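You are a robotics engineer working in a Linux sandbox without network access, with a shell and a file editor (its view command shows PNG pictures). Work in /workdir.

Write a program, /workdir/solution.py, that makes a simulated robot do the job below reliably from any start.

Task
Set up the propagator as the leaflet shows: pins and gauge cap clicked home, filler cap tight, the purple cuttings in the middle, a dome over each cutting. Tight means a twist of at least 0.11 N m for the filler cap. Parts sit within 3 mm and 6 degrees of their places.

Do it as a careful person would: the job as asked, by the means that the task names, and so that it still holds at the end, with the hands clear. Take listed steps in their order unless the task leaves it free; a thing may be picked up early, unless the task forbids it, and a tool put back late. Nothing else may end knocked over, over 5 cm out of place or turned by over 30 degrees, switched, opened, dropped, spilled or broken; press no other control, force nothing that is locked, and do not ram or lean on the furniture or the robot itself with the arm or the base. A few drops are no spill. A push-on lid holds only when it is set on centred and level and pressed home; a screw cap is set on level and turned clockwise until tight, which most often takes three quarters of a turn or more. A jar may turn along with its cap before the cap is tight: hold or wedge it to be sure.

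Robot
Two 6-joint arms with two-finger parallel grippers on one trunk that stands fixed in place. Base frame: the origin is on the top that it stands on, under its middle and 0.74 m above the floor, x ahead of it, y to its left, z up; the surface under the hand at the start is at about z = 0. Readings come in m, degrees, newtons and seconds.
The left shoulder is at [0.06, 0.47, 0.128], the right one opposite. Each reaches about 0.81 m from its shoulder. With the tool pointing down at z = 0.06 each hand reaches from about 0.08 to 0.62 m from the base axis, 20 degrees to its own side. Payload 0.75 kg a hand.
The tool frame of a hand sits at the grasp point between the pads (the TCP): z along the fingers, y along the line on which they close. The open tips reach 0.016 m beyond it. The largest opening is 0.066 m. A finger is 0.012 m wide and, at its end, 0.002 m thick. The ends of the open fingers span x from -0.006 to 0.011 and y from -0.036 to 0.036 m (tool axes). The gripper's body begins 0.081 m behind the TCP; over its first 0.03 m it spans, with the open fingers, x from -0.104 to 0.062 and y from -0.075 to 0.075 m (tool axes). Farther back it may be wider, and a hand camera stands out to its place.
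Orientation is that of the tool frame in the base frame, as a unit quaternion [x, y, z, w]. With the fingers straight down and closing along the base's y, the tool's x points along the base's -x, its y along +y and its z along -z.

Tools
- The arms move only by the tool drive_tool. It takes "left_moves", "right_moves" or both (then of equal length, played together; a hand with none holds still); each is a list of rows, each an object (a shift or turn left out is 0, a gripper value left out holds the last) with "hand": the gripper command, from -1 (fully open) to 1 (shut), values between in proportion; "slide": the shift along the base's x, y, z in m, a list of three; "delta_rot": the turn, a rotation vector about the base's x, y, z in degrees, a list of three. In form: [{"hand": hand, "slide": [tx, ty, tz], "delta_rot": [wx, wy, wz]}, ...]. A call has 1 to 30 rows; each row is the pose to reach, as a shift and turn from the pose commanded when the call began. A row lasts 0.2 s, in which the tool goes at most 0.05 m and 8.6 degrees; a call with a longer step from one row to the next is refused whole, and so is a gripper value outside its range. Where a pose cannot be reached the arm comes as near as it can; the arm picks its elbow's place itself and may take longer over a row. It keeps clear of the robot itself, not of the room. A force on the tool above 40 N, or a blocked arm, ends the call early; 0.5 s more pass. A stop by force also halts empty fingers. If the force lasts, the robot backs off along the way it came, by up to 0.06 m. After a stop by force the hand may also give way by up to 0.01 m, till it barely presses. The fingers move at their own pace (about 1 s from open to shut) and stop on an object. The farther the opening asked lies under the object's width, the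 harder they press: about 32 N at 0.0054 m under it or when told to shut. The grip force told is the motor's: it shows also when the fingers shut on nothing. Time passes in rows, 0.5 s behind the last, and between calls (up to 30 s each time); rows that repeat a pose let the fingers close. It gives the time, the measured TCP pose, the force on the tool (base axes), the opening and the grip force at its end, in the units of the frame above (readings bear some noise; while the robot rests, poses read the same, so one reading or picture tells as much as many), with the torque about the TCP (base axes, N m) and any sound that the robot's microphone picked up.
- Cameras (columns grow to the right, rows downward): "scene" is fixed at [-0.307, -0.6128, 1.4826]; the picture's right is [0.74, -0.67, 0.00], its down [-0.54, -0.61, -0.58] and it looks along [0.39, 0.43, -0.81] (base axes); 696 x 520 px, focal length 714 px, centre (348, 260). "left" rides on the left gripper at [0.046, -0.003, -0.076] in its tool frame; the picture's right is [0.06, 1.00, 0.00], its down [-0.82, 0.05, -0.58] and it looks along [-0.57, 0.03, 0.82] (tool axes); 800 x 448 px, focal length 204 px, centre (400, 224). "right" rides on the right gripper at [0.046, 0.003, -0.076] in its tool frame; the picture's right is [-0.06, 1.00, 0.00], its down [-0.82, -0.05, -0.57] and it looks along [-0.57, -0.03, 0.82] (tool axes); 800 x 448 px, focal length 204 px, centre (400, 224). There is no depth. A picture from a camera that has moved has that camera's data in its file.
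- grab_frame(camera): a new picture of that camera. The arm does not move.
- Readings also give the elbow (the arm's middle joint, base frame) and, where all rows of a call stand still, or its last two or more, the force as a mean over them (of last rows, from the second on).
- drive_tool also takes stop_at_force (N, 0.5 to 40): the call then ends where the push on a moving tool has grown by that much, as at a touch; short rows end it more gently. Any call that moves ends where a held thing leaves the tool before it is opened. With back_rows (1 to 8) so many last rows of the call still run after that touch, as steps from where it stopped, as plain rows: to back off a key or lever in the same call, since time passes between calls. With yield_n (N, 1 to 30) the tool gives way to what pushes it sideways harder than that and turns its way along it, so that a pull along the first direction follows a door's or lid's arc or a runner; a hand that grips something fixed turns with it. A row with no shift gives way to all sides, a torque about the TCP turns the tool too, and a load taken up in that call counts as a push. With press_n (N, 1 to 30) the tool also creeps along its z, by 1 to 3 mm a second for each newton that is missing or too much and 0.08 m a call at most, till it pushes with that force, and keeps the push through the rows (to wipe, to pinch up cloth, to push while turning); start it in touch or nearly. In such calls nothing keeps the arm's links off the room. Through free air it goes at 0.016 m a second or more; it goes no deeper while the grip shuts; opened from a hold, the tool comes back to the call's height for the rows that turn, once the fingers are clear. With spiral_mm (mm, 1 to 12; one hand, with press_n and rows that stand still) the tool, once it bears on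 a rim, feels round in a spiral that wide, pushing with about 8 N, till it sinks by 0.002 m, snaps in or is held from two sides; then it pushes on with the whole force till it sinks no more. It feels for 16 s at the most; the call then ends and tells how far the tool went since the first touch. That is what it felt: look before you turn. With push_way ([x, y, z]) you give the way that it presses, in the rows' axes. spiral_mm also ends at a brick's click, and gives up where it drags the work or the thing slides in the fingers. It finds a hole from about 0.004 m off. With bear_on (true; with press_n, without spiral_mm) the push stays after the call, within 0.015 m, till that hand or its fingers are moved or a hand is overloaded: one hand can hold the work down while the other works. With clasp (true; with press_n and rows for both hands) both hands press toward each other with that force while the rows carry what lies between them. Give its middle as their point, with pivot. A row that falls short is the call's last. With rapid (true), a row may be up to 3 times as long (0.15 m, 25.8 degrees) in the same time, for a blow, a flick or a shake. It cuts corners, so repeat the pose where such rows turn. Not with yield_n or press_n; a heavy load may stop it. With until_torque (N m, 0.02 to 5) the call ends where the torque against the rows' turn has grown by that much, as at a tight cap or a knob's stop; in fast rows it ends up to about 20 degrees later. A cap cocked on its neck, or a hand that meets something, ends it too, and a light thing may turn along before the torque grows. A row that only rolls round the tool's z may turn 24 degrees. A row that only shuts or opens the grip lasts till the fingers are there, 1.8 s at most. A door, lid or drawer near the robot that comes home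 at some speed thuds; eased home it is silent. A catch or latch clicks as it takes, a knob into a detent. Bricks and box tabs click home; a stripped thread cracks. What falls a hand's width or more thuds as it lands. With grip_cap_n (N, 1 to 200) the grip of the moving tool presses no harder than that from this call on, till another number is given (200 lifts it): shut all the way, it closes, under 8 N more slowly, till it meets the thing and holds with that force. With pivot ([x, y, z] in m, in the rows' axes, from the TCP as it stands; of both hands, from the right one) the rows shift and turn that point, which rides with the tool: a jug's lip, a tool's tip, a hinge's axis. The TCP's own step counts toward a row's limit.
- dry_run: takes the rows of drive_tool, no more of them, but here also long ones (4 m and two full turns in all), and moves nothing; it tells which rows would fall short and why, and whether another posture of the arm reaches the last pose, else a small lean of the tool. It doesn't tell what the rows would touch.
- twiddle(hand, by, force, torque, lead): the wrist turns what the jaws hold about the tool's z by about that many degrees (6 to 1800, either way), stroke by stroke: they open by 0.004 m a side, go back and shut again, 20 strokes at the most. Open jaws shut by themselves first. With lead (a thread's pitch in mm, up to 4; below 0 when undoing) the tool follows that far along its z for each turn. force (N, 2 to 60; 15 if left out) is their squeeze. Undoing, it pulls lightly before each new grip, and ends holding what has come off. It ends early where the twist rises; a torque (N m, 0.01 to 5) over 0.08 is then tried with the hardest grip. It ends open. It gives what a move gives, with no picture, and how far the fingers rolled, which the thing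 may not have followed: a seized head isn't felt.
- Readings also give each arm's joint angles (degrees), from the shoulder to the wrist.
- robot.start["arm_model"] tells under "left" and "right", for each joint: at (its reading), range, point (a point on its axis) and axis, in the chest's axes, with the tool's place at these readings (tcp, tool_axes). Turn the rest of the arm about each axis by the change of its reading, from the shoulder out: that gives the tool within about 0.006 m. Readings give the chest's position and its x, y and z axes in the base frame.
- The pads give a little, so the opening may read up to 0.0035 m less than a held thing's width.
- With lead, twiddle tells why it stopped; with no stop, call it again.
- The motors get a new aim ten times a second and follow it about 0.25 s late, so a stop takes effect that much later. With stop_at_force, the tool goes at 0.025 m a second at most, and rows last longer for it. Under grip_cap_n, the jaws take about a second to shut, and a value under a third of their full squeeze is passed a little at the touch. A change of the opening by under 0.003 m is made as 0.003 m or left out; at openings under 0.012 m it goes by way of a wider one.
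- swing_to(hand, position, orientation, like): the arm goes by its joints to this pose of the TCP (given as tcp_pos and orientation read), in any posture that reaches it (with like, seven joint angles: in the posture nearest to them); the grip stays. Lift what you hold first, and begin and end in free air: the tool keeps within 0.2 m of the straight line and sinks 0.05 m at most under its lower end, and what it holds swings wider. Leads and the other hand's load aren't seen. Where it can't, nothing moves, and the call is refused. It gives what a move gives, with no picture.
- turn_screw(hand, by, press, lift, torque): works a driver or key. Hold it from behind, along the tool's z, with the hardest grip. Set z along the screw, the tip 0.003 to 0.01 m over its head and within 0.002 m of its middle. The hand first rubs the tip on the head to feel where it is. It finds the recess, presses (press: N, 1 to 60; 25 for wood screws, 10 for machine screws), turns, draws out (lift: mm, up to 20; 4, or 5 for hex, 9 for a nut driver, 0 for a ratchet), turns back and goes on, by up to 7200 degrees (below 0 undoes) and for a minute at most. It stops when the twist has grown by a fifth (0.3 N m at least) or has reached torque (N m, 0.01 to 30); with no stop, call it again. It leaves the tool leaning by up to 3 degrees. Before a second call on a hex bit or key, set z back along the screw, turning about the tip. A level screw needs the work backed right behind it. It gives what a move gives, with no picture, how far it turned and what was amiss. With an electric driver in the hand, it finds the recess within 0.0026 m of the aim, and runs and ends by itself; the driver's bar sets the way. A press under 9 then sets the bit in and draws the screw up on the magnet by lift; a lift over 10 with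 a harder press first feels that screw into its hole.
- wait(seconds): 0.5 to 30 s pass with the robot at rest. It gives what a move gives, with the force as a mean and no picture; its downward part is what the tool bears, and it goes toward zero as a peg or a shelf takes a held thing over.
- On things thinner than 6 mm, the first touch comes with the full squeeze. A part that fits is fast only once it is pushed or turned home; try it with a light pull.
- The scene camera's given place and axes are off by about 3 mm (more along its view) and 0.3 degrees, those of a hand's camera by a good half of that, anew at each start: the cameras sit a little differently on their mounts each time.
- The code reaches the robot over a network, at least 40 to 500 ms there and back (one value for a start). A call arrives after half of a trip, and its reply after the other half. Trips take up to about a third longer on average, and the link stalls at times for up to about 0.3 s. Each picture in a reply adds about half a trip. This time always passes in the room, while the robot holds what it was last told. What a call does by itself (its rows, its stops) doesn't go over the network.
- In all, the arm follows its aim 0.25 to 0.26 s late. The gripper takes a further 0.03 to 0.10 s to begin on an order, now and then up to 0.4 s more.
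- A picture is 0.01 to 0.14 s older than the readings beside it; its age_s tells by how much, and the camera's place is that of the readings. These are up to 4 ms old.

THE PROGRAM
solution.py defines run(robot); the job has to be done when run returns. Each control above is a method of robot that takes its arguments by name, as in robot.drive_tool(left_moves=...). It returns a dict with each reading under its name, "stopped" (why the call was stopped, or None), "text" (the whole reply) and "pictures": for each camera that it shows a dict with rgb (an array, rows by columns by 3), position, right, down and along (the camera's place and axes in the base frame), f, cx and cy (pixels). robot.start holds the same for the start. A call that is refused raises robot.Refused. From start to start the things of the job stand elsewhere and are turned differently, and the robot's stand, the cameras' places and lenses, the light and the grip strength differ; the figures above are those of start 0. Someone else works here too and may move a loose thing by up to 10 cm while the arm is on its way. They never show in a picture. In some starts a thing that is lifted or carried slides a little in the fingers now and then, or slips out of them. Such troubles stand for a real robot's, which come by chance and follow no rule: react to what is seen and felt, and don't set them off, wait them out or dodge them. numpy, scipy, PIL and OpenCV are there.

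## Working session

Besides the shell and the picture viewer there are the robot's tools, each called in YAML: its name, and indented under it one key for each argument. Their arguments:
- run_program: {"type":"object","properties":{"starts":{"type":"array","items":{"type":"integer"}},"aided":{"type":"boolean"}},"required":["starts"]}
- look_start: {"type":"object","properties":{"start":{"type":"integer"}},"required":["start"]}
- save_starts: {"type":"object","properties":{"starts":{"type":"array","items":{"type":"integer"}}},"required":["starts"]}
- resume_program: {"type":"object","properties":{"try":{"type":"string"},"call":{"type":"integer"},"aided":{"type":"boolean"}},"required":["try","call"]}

Start 0 reads:
time: 0.0
left_tcp_pos: [0.3335, 0.2969, 0.2708]
left_orientation: [0.0, 1.0, 0.002, -0.003]
left_wrist_force: [0.3, 0.9, 0.4]
left_torque: [0.01, 0.02, 0.01]
left_width: 0.0659
left_grip_force: 0.0
left_joint angles: [32.3, -6.0, 0.0, 88.7, 0.0, 97.8, 32.2]
left_elbow: [0.0837, 0.4548, 0.4331]
right_tcp_pos: [0.2889, -0.0276, 0.2613]
right_orientation: [-0.001, 1.0, -0.006, -0.003]
right_wrist_force: [-0.2, 0.8, 0.4]
right_torque: [-0.03, 0.04, 0.02]
right_width: 0.0659
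right_grip_force: 0.1
right_joint angles: [62.6, 38.1, 0.0, 25.4, 0.0, 117.2, 62.5]
right_elbow: [0.167, -0.264, 0.3271]
chest position: [0.0001, 0.0, 0.128]
chest axes: [[1.0, 0.0, 0.0], [0.0, 1.0, 0.0], [0.0, 0.0, 1.0]]
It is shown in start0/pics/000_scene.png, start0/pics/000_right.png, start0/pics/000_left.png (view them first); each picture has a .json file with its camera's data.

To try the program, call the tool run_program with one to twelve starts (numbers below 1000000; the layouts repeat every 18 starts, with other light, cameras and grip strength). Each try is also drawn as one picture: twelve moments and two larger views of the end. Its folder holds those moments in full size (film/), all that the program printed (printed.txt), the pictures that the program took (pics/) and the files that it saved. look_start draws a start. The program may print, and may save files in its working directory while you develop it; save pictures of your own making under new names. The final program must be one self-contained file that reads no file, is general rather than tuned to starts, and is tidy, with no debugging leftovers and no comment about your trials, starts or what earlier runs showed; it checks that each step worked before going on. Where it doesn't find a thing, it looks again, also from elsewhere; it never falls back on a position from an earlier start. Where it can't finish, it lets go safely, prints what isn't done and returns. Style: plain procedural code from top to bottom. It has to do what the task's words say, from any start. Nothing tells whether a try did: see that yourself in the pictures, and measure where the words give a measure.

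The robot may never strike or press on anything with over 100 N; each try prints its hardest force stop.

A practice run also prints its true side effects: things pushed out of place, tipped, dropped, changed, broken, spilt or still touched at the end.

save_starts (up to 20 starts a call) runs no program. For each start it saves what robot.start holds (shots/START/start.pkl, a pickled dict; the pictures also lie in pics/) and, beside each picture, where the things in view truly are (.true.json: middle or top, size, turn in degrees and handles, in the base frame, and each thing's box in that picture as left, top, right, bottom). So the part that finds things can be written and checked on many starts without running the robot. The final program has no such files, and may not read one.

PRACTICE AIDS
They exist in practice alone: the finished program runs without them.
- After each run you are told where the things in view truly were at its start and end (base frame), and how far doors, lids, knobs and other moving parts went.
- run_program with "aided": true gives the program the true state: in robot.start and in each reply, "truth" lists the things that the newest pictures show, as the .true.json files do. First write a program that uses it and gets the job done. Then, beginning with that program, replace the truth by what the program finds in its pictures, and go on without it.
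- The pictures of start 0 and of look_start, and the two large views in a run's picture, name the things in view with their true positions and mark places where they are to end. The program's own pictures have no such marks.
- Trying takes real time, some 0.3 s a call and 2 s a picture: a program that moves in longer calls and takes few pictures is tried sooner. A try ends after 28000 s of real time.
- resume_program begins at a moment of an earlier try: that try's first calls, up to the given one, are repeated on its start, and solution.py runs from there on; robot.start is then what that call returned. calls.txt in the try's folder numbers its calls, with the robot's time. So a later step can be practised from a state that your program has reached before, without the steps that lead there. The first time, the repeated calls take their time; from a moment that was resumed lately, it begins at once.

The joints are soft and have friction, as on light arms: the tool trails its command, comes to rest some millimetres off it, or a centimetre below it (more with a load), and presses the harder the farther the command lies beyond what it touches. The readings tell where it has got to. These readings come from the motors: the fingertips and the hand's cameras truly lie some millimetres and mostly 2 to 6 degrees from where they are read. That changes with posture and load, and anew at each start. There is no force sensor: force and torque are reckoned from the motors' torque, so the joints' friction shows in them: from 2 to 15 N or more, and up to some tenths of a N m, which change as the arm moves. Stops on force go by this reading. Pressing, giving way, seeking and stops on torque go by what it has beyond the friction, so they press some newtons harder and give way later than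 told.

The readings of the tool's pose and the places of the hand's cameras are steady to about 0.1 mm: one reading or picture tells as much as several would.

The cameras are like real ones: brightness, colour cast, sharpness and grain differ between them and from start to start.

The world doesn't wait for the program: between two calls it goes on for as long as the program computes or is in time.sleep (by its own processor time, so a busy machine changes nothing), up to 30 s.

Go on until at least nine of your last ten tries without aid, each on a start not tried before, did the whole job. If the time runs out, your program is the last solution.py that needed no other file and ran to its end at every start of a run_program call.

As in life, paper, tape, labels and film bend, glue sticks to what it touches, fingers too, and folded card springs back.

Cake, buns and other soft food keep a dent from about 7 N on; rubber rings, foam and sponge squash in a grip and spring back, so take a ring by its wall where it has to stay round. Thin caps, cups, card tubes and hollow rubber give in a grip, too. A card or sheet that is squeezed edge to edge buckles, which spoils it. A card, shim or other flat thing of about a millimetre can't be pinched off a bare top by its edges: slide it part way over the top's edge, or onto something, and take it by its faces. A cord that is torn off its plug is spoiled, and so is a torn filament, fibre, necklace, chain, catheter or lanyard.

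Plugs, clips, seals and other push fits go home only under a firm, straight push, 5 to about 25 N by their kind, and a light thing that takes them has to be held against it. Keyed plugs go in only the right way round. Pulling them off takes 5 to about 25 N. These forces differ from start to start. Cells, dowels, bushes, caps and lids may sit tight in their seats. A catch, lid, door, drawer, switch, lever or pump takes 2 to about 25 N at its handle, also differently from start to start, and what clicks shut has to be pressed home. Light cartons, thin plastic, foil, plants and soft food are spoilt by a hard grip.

```bash
cd /workdir; ls -laR . | head -50; cat start0/pics/*.json; nproc; python3 --version; pip list 2>/dev/null
```

```text
.:
total 16
drwxr-xr-x  4 agent agent 4096 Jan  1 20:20 .
drwxr-xr-x 22 root  root  4096 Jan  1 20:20 ..
drwxr-xr-x  2 agent agent 4096 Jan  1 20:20 pics
drwxr-xr-x  3 agent agent 4096 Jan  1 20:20 start0

./pics:
total 8
drwxr-xr-x 2 agent agent 4096 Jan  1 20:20 .
drwxr-xr-x 4 agent agent 4096 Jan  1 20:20 ..

./start0:
total 12
drwxr-xr-x 3 agent agent 4096 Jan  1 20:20 .
drwxr-xr-x 4 agent agent 4096 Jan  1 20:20 ..
drwxr-xr-x 2 agent agent 4096 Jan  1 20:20 pics

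./start0/pics:
total 1632
drwxr-xr-x 2 agent agent   4096 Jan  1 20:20 .
drwxr-xr-x 3 agent agent   4096 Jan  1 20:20 ..
-rw-r--r-- 1 agent agent    196 Jan  1  1970 000_left.json
-rw-r--r-- 1 agent agent 503267 Jan  1  1970 000_left.png
-rw-r--r-- 1 agent agent    197 Jan  1  1970 000_right.json
-rw-r--r-- 1 agent agent 507654 Jan  1  1970 000_right.png
-rw-r--r-- 1 agent agent    199 Jan  1  1970 000_scene.json
-rw-r--r-- 1 agent agent 637730 Jan  1  1970 000_scene.png
{"position": [0.2876, 0.2927, 0.347], "right": [-0.0588, 0.9982, 0.0059], "down": [0.8207, 0.045, 0.5696], "along": [0.5683, 0.0383, -0.8219], "f": 203.6, "cx": 400.0, "cy": 224.0, "age_s": 0.015}{"position": [0.2429, -0.0244, 0.338], "right": [0.0592, 0.9982, -0.0112], "down": [0.82, -0.0422, 0.5708], "along": [0.5693, -0.0429, -0.821], "f": 203.6, "cx": 400.0, "cy": 224.0, "age_s": 0.044}{"position": [-0.307, -0.6128, 1.4826], "right": [0.7449, -0.6671, 0.0], "down": [-0.5421, -0.6054, -0.5828], "along": [0.3888, 0.4341, -0.8126], "f": 714.3, "cx": 348.0, "cy": 260.0, "age_s": 0.019}2
Python 3.13.15
```

View /workdir/start0/pics/000_scene.png

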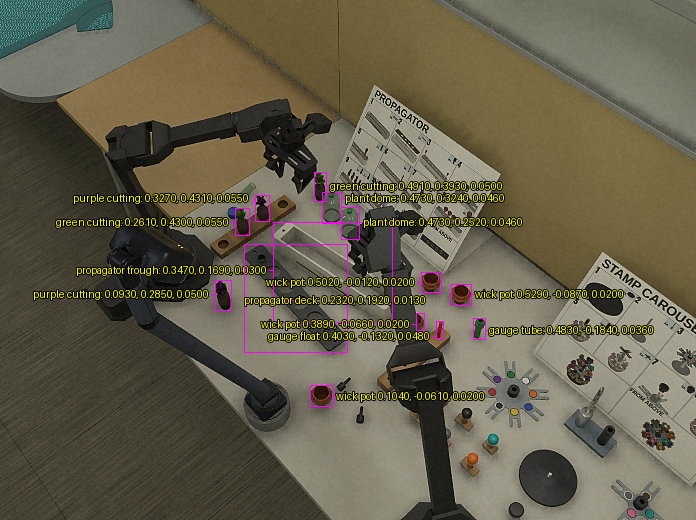

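View /workdir/start0/pics/000_right.png

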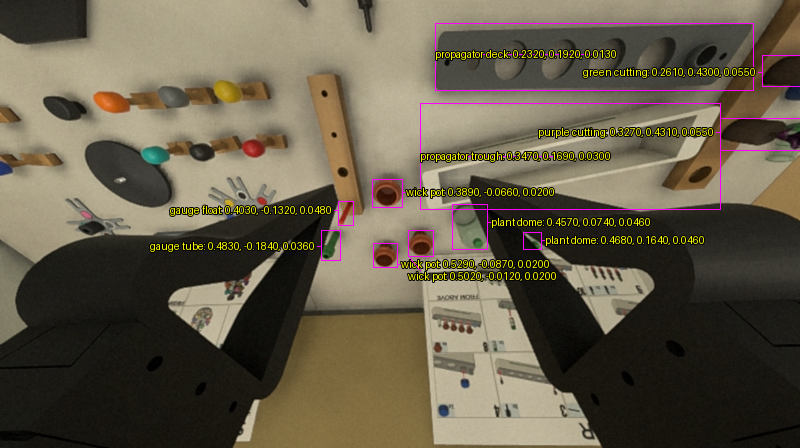

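View /workdir/start0/pics/000_left.png

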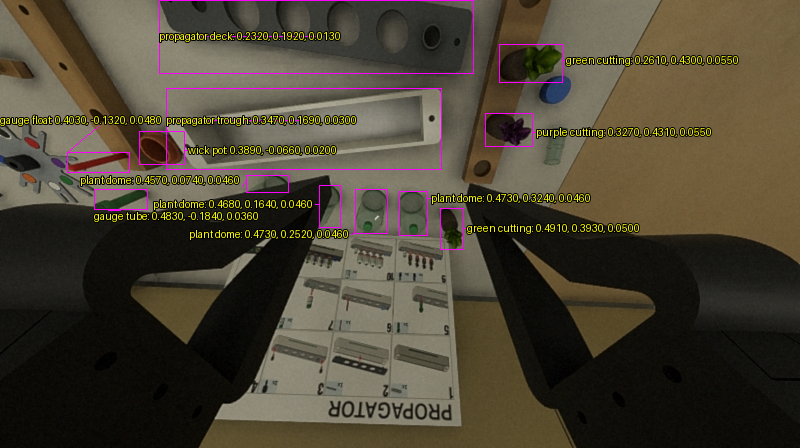

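save_starts:
  starts: [0,1,2,3,4,5,6,7,8,9,10,11,12,13,14,15,16,17]

```text
shots/0: start.pkl, pics/000_scene.true.json, pics/000_right.true.json, pics/000_left.true.json
shots/1: start.pkl, pics/000_scene.true.json, pics/000_right.true.json, pics/000_left.true.json
shots/2: start.pkl, pics/000_scene.true.json, pics/000_right.true.json, pics/000_left.true.json
shots/3: start.pkl, pics/000_scene.true.json, pics/000_right.true.json, pics/000_left.true.json
shots/4: start.pkl, pics/000_scene.true.json, pics/000_right.true.json, pics/000_left.true.json
shots/5: start.pkl, pics/000_scene.true.json, pics/000_right.true.json, pics/000_left.true.json
shots/6: start.pkl, pics/000_scene.true.json, pics/000_right.true.json, pics/000_left.true.json
shots/7: start.pkl, pics/000_scene.true.json, pics/000_right.true.json, pics/000_left.true.json
shots/8: start.pkl, pics/000_scene.true.json, pics/000_right.true.json, pics/000_left.true.json
shots/9: start.pkl, pics/000_scene.true.json, pics/000_right.true.json, pics/000_left.true.json
shots/10: start.pkl, pics/000_scene.true.json, pics/000_right.true.json, pics/000_left.true.json
shots/11: start.pkl, pics/000_scene.true.json, pics/000_right.true.json, pics/000_left.true.json
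shots/12: start.pkl, pics/000_scene.true.json, pics/000_right.true.json, pics/000_left.true.json
shots/13: start.pkl, pics/000_scene.true.json, pics/000_right.true.json, pics/000_left.true.json
shots/14: start.pkl, pics/000_scene.true.json, pics/000_right.true.json, pics/000_left.true.json
shots/15: start.pkl, pics/000_scene.true.json, pics/000_right.true.json, pics/000_left.true.json
shots/16: start.pkl, pics/000_scene.true.json, pics/000_right.true.json, pics/000_left.true.json
shots/17: start.pkl, pics/000_scene.true.json, pics/000_right.true.json, pics/000_left.true.json
```

```bash
cd /workdir; python3 -c "
import numpy, scipy, PIL, cv2; print(numpy.__version__, scipy.__version__, PIL.__version__, cv2.__version__)"; python3 -c "import torch" ; python3 -c "import matplotlib"; python3 -c "import sklearn"; python3 -c "import mujoco"; which gcc g++ cc; free -g; df -h .
```

```text
2.3.5 1.16.1 12.3.0 4.12.0
               total        used        free      shared  buff/cache   available
Mem:               3           0           3           0           0           3
Swap:              0           0           0
Filesystem      Size  Used Avail Use% Mounted on
/dev/vda        252G  1.4G   80G   2% /Traceback (most recent call last):
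  File "<string>", line 1, in <module>
    import torch
ModuleNotFoundError: No module named 'torch'
Traceback (most recent call last):
  File "<string>", line 1, in <module>
    import matplotlib
ModuleNotFoundError: No module named 'matplotlib'
Traceback (most recent call last):
  File "<string>", line 1, in <module>
    import sklearn
ModuleNotFoundError: No module named 'sklearn'
which: no gcc in (/usr/local/sbin:/usr/local/bin:/usr/sbin:/usr/bin:/sbin:/bin)
which: no g++ in (/usr/local/sbin:/usr/local/bin:/usr/sbin:/usr/bin:/sbin:/bin)
which: no cc in (/usr/local/sbin:/usr/local/bin:/usr/sbin:/usr/bin:/sbin:/bin)
```

```bash
cd /workdir; ls shots/0 shots/0/pics; cat shots/0/pics/000_scene.true.json; echo; python3 -c "
import pickle
d=pickle.load(open('shots/0/start.pkl','rb'))
for k,v in d.items():
    if k=='pictures':
        for c,p in v.items(): print(c,{a:(b if a!='rgb' else b.shape) for a,b in p.items()})
    else: print(k,':',v)
"
```

```text
shots/0:
pics
start.pkl

shots/0/pics:
000_left.json
000_left.png
000_left.true.json
000_right.json
000_right.png
000_right.true.json
000_scene.json
000_scene.png
000_scene.true.json
{"time_s": 0.0, "things": [{"name": "propagator trough", "centre": [0.347, 0.169, 0.03], "size": [0.356, 0.062, 0.06], "yaw": -81.0, "tilt": 0, "foot_top_z": [0.0, 0.06], "box": [273, 222, 392, 322]}, {"name": "propagator deck", "centre": [0.232, 0.192, 0.013], "size": [0.356, 0.058, 0.026], "yaw": -93.0, "tilt": 0, "foot_top_z": [0.0, 0.027], "box": [244, 244, 347, 352]}, {"name": "wick pot", "centre": [0.104, -0.061, 0.02], "size": [0.049, 0.049, 0.04], "yaw": 175.0, "tilt": 0, "foot_top_z": [0.0, 0.04], "box": [310, 385, 332, 406]}, {"name": "green cutting", "centre": [0.261, 0.43, 0.055], "size": [0.031, 0.031, 0.099], "yaw": 91.0, "tilt":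 0, "foot_top_z": [0.005, 0.104], "box": [235, 208, 249, 235]}, {"name": "plant dome", "centre": [0.473, 0.252, 0.046], "size": [0.048, 0.048, 0.092], "yaw": 100.0, "tilt": 0, "foot_top_z": [0.0, 0.092], "box": [341, 207, 359, 239]}, {"name": "wick pot", "centre": [0.529, -0.087, 0.02], "size": [0.049, 0.049, 0.04], "yaw": -14.0, "tilt": 0, "foot_top_z": [0.0, 0.04], "box": [451, 284, 471, 305]}, {"name": "purple cutting", "centre": [0.093, 0.285, 0.05], "size": [0.031, 0.031, 0.099], "yaw": 18.0, "tilt": 0, "foot_top_z": [0.0, 0.099], "box": [215, 280, 231, 310]}, {"name": "plant dome", "centre": [0.473, 0.324, 0.046], "size": [0.048, 0.048, 0.092], "yaw": 101.0, "tilt": 0, "foot_top_z": [0.0, 0.092], "box": [322, 192, 341, 223]}, {"name": "wick pot", "centre": [0.389, -0.066, 0.02], "size": [0.049, 0.049, 0.04], "yaw": 69.0, "tilt": 0, "foot_top_z": [0.0, 0.04], "box": [416, 313, 424, 330]}, {"name": "purple cutting", "centre": [0.327, 0.431, 0.055], "size": [0.031, 0.031, 0.099], "yaw": -109.0, "tilt": 0, "foot_top_z": [0.005, 0.104], "box": [255, 195, 269, 221]}, {"name": "plant dome", "centre": [0.468, 0.164, 0.046], "size": [0.048, 0.048, 0.092], "yaw": 0.0, "tilt": 0, "foot_top_z": [0.0, 0.092]}, {"name": "wick pot", "centre": [0.502, -0.012, 0.02], "size": [0.049, 0.049, 0.04], "yaw": 94.0, "tilt": 0, "foot_top_z": [0.0, 0.04], "box": [421, 272, 441, 292]}, {"name": "green cutting", "centre": [0.491, 0.393, 0.05], "size": [0.031, 0.031, 0.099], "yaw": -45.0, "tilt": 0, "foot_top_z": [0.0, 0.099], "box": [314, 172, 326, 201]}, {"name": "plant dome", "centre": [0.457, 0.074, 0.046], "size": [0.048, 0.048, 0.092], "yaw": -59.0, "tilt": 0, "foot_top_z": [0.0, 0.092]}, {"name": "gauge tube", "centre": [0.483, -0.184, 0.036], "size": [0.023, 0.022, 0.072], "yaw": 71.0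, "tilt": 0, "foot_top_z": [0.0, 0.072], "box": [473, 318, 485, 339]}, {"name": "gauge float", "centre": [0.403, -0.132, 0.048], "size": [0.009, 0.009, 0.087], "yaw": 90.0, "tilt": 0, "foot_top_z": [0.004, 0.091], "box": [436, 321, 443, 338]}]}
stopped : None
text : time: 0.0
left_tcp_pos: [0.3335, 0.2969, 0.2708]
left_orientation: [0.0, 1.0, 0.002, -0.003]
left_wrist_force: [0.3, 0.9, 0.4]
left_torque: [0.01, 0.02, 0.01]
left_width: 0.0659
left_grip_force: 0.0
left_joint angles: [32.3, -6.0, 0.0, 88.7, 0.0, 97.8, 32.2]
left_elbow: [0.0837, 0.4548, 0.4331]
right_tcp_pos: [0.2889, -0.0276, 0.2613]
right_orientation: [-0.001, 1.0, -0.006, -0.003]
right_wrist_force: [-0.2, 0.8, 0.4]
right_torque: [-0.03, 0.04, 0.02]
right_width: 0.0659
right_grip_force: 0.1
right_joint angles: [62.6, 38.1, 0.0, 25.4, 0.0, 117.2, 62.5]
right_elbow: [0.167, -0.264, 0.3271]
chest position: [0.0001, 0.0, 0.128]
chest axes: [[1.0, 0.0, 0.0], [0.0, 1.0, 0.0], [0.0, 0.0, 1.0]]
time : 0.0
left_tcp_pos : [0.3335, 0.2969, 0.2708]
left_orientation : [0.0, 1.0, 0.002, -0.003]
left_wrist_force : [0.3, 0.9, 0.4]
left_torque : [0.01, 0.02, 0.01]
left_width : 0.0659
left_grip_force : 0.0
left_joint angles : [32.3, -6.0, 0.0, 88.7, 0.0, 97.8, 32.2]
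left_elbow : [0.0837, 0.4548, 0.4331]
right_tcp_pos : [0.2889, -0.0276, 0.2613]
right_orientation : [-0.001, 1.0, -0.006, -0.003]
right_wrist_force : [-0.2, 0.8, 0.4]
right_torque : [-0.03, 0.04, 0.02]
right_width : 0.0659
right_grip_force : 0.1
right_joint angles : [62.6, 38.1, 0.0, 25.4, 0.0, 117.2, 62.5]
right_elbow : [0.167, -0.264, 0.3271]
chest position : [0.0001, 0.0, 0.128]
chest axes : [[1.0, 0.0, 0.0], [0.0, 1.0, 0.0], [0.0, 0.0, 1.0]]
scene {'position': array([-0.307 , -0.6128,  1.4826]), 'right': array([ 0.7449, -0.6671,  0.    ]), 'down': array([-0.5421, -0.6054, -0.5828]), 'along': array([ 0.3888,  0.4341, -0.8126]), 'f': 714.3, 'cx': 348.0, 'cy': 260.0, 'age_s': 0.019, 'rgb': (520, 696, 3)}
right {'position': array([ 0.2429, -0.0244,  0.338 ]), 'right': array([ 0.0592,  0.9982, -0.0112]), 'down': array([ 0.82  , -0.0422,  0.5708]), 'along': array([ 0.5693, -0.0429, -0.821 ]), 'f': 203.6, 'cx': 400.0, 'cy': 224.0, 'age_s': 0.044, 'rgb': (448, 800, 3)}
left {'position': array([0.2876, 0.2927, 0.347 ]), 'right': array([-0.0588,  0.9982,  0.0059]), 'down': array([0.8207, 0.045 , 0.5696]), 'along': array([ 0.5683,  0.0383, -0.8219]), 'f': 203.6, 'cx': 400.0, 'cy': 224.0, 'age_s': 0.015, 'rgb': (448, 800, 3)}
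arm_model : {'left': {'at': [32.33, -5.99, 0.0, 88.71, -0.01, 97.8, 32.23], 'range': [[-175.0, 175.0], [-104.0, 70.0], [0.0, 0.0], [2.0, 178.0], [-175.0, 175.0], [-105.0, 126.0], [-175.0, 175.0]], 'point': [[0.06, 0.47, -0.048], [0.06, 0.47, 0.0], [0.06, 0.47, 0.0], [0.0836, 0.4551, 0.3046], [0.2512, 0.349, 0.3299], [0.335, 0.2959, 0.3426], [0.3342, 0.2965, 0.2379]], 'axis': [[0.0, 0.0, -1.0], [0.5348, 0.845, 0.0], [0.0, 0.0, 0.0], [0.5348, 0.845, 0.0], [-0.8382, 0.5305, -0.1267], [0.5348, 0.845, 0.0002], [0.0076, -0.0051, 1.0]], 'slides': [False, False, False, False, False, False, False], 'tcp': [0.3336, 0.2969, 0.1429], 'tool_axes': [[-1.0, 0.0009, 0.0068], [0.0009, 1.0, 0.0051], [-0.0068, 0.0051, -1.0]]}, 'right': {'at': [62.64, 38.13, 0.0, 25.41, 0.02, 117.21, 62.54], 'range': [[-175.0, 175.0], [-104.0, 70.0], [0.0, 0.0], [2.0, 178.0], [-175.0, 175.0], [-105.0, 126.0], [-175.0, 175.0]], 'point': [[0.06, -0.47, -0.048], [0.06, -0.47, 0.0], [0.06, -0.47, 0.0], [0.1667, -0.2639, 0.1992], [0.2489, -0.1048, 0.2883], [0.2901, -0.0253, 0.3329], [0.2894, -0.0265, 0.2282]], 'axis': [[0.0, 0.0, 1.0], [-0.8881, 0.4596, 0.0], [0.0, 0.0, 0.0], [-0.8881, 0.4596, 0.0], [0.4114, 0.7951, 0.4455], [-0.8882, 0.4594, 0.0003], [-0.0063, -0.0116, -0.9999]], 'slides': [False, False, False, False, False, False, False], 'tcp': [0.2889, -0.0276, 0.1332], 'tool_axes': [[-1.0, -0.0011, 0.0055], [-0.0011, 0.9999, -0.0116], [-0.0055, -0.0116, -0.9999]]}}
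```

```bash
cd /workdir; mkdir -p v; python3 -c "
import cv2, numpy as np
for k in range(3):
    ims=[cv2.imread(f'shots/{s}/pics/000_scene.png') for s in range(k*6,k*6+6)]
    cv2.imwrite(f'v/m{k}.png',np.vstack([np.hstack(ims[:3]),np.hstack(ims[3:])]))
im=cv2.imread('shots/0/pics/000_scene.png')
cv2.imwrite('v/a.png',cv2.resize(im[60:440,170:540],None,fx=3.5,fy=3.5,interpolation=cv2.INTER_CUBIC))
"
```

```text
(no output)
```

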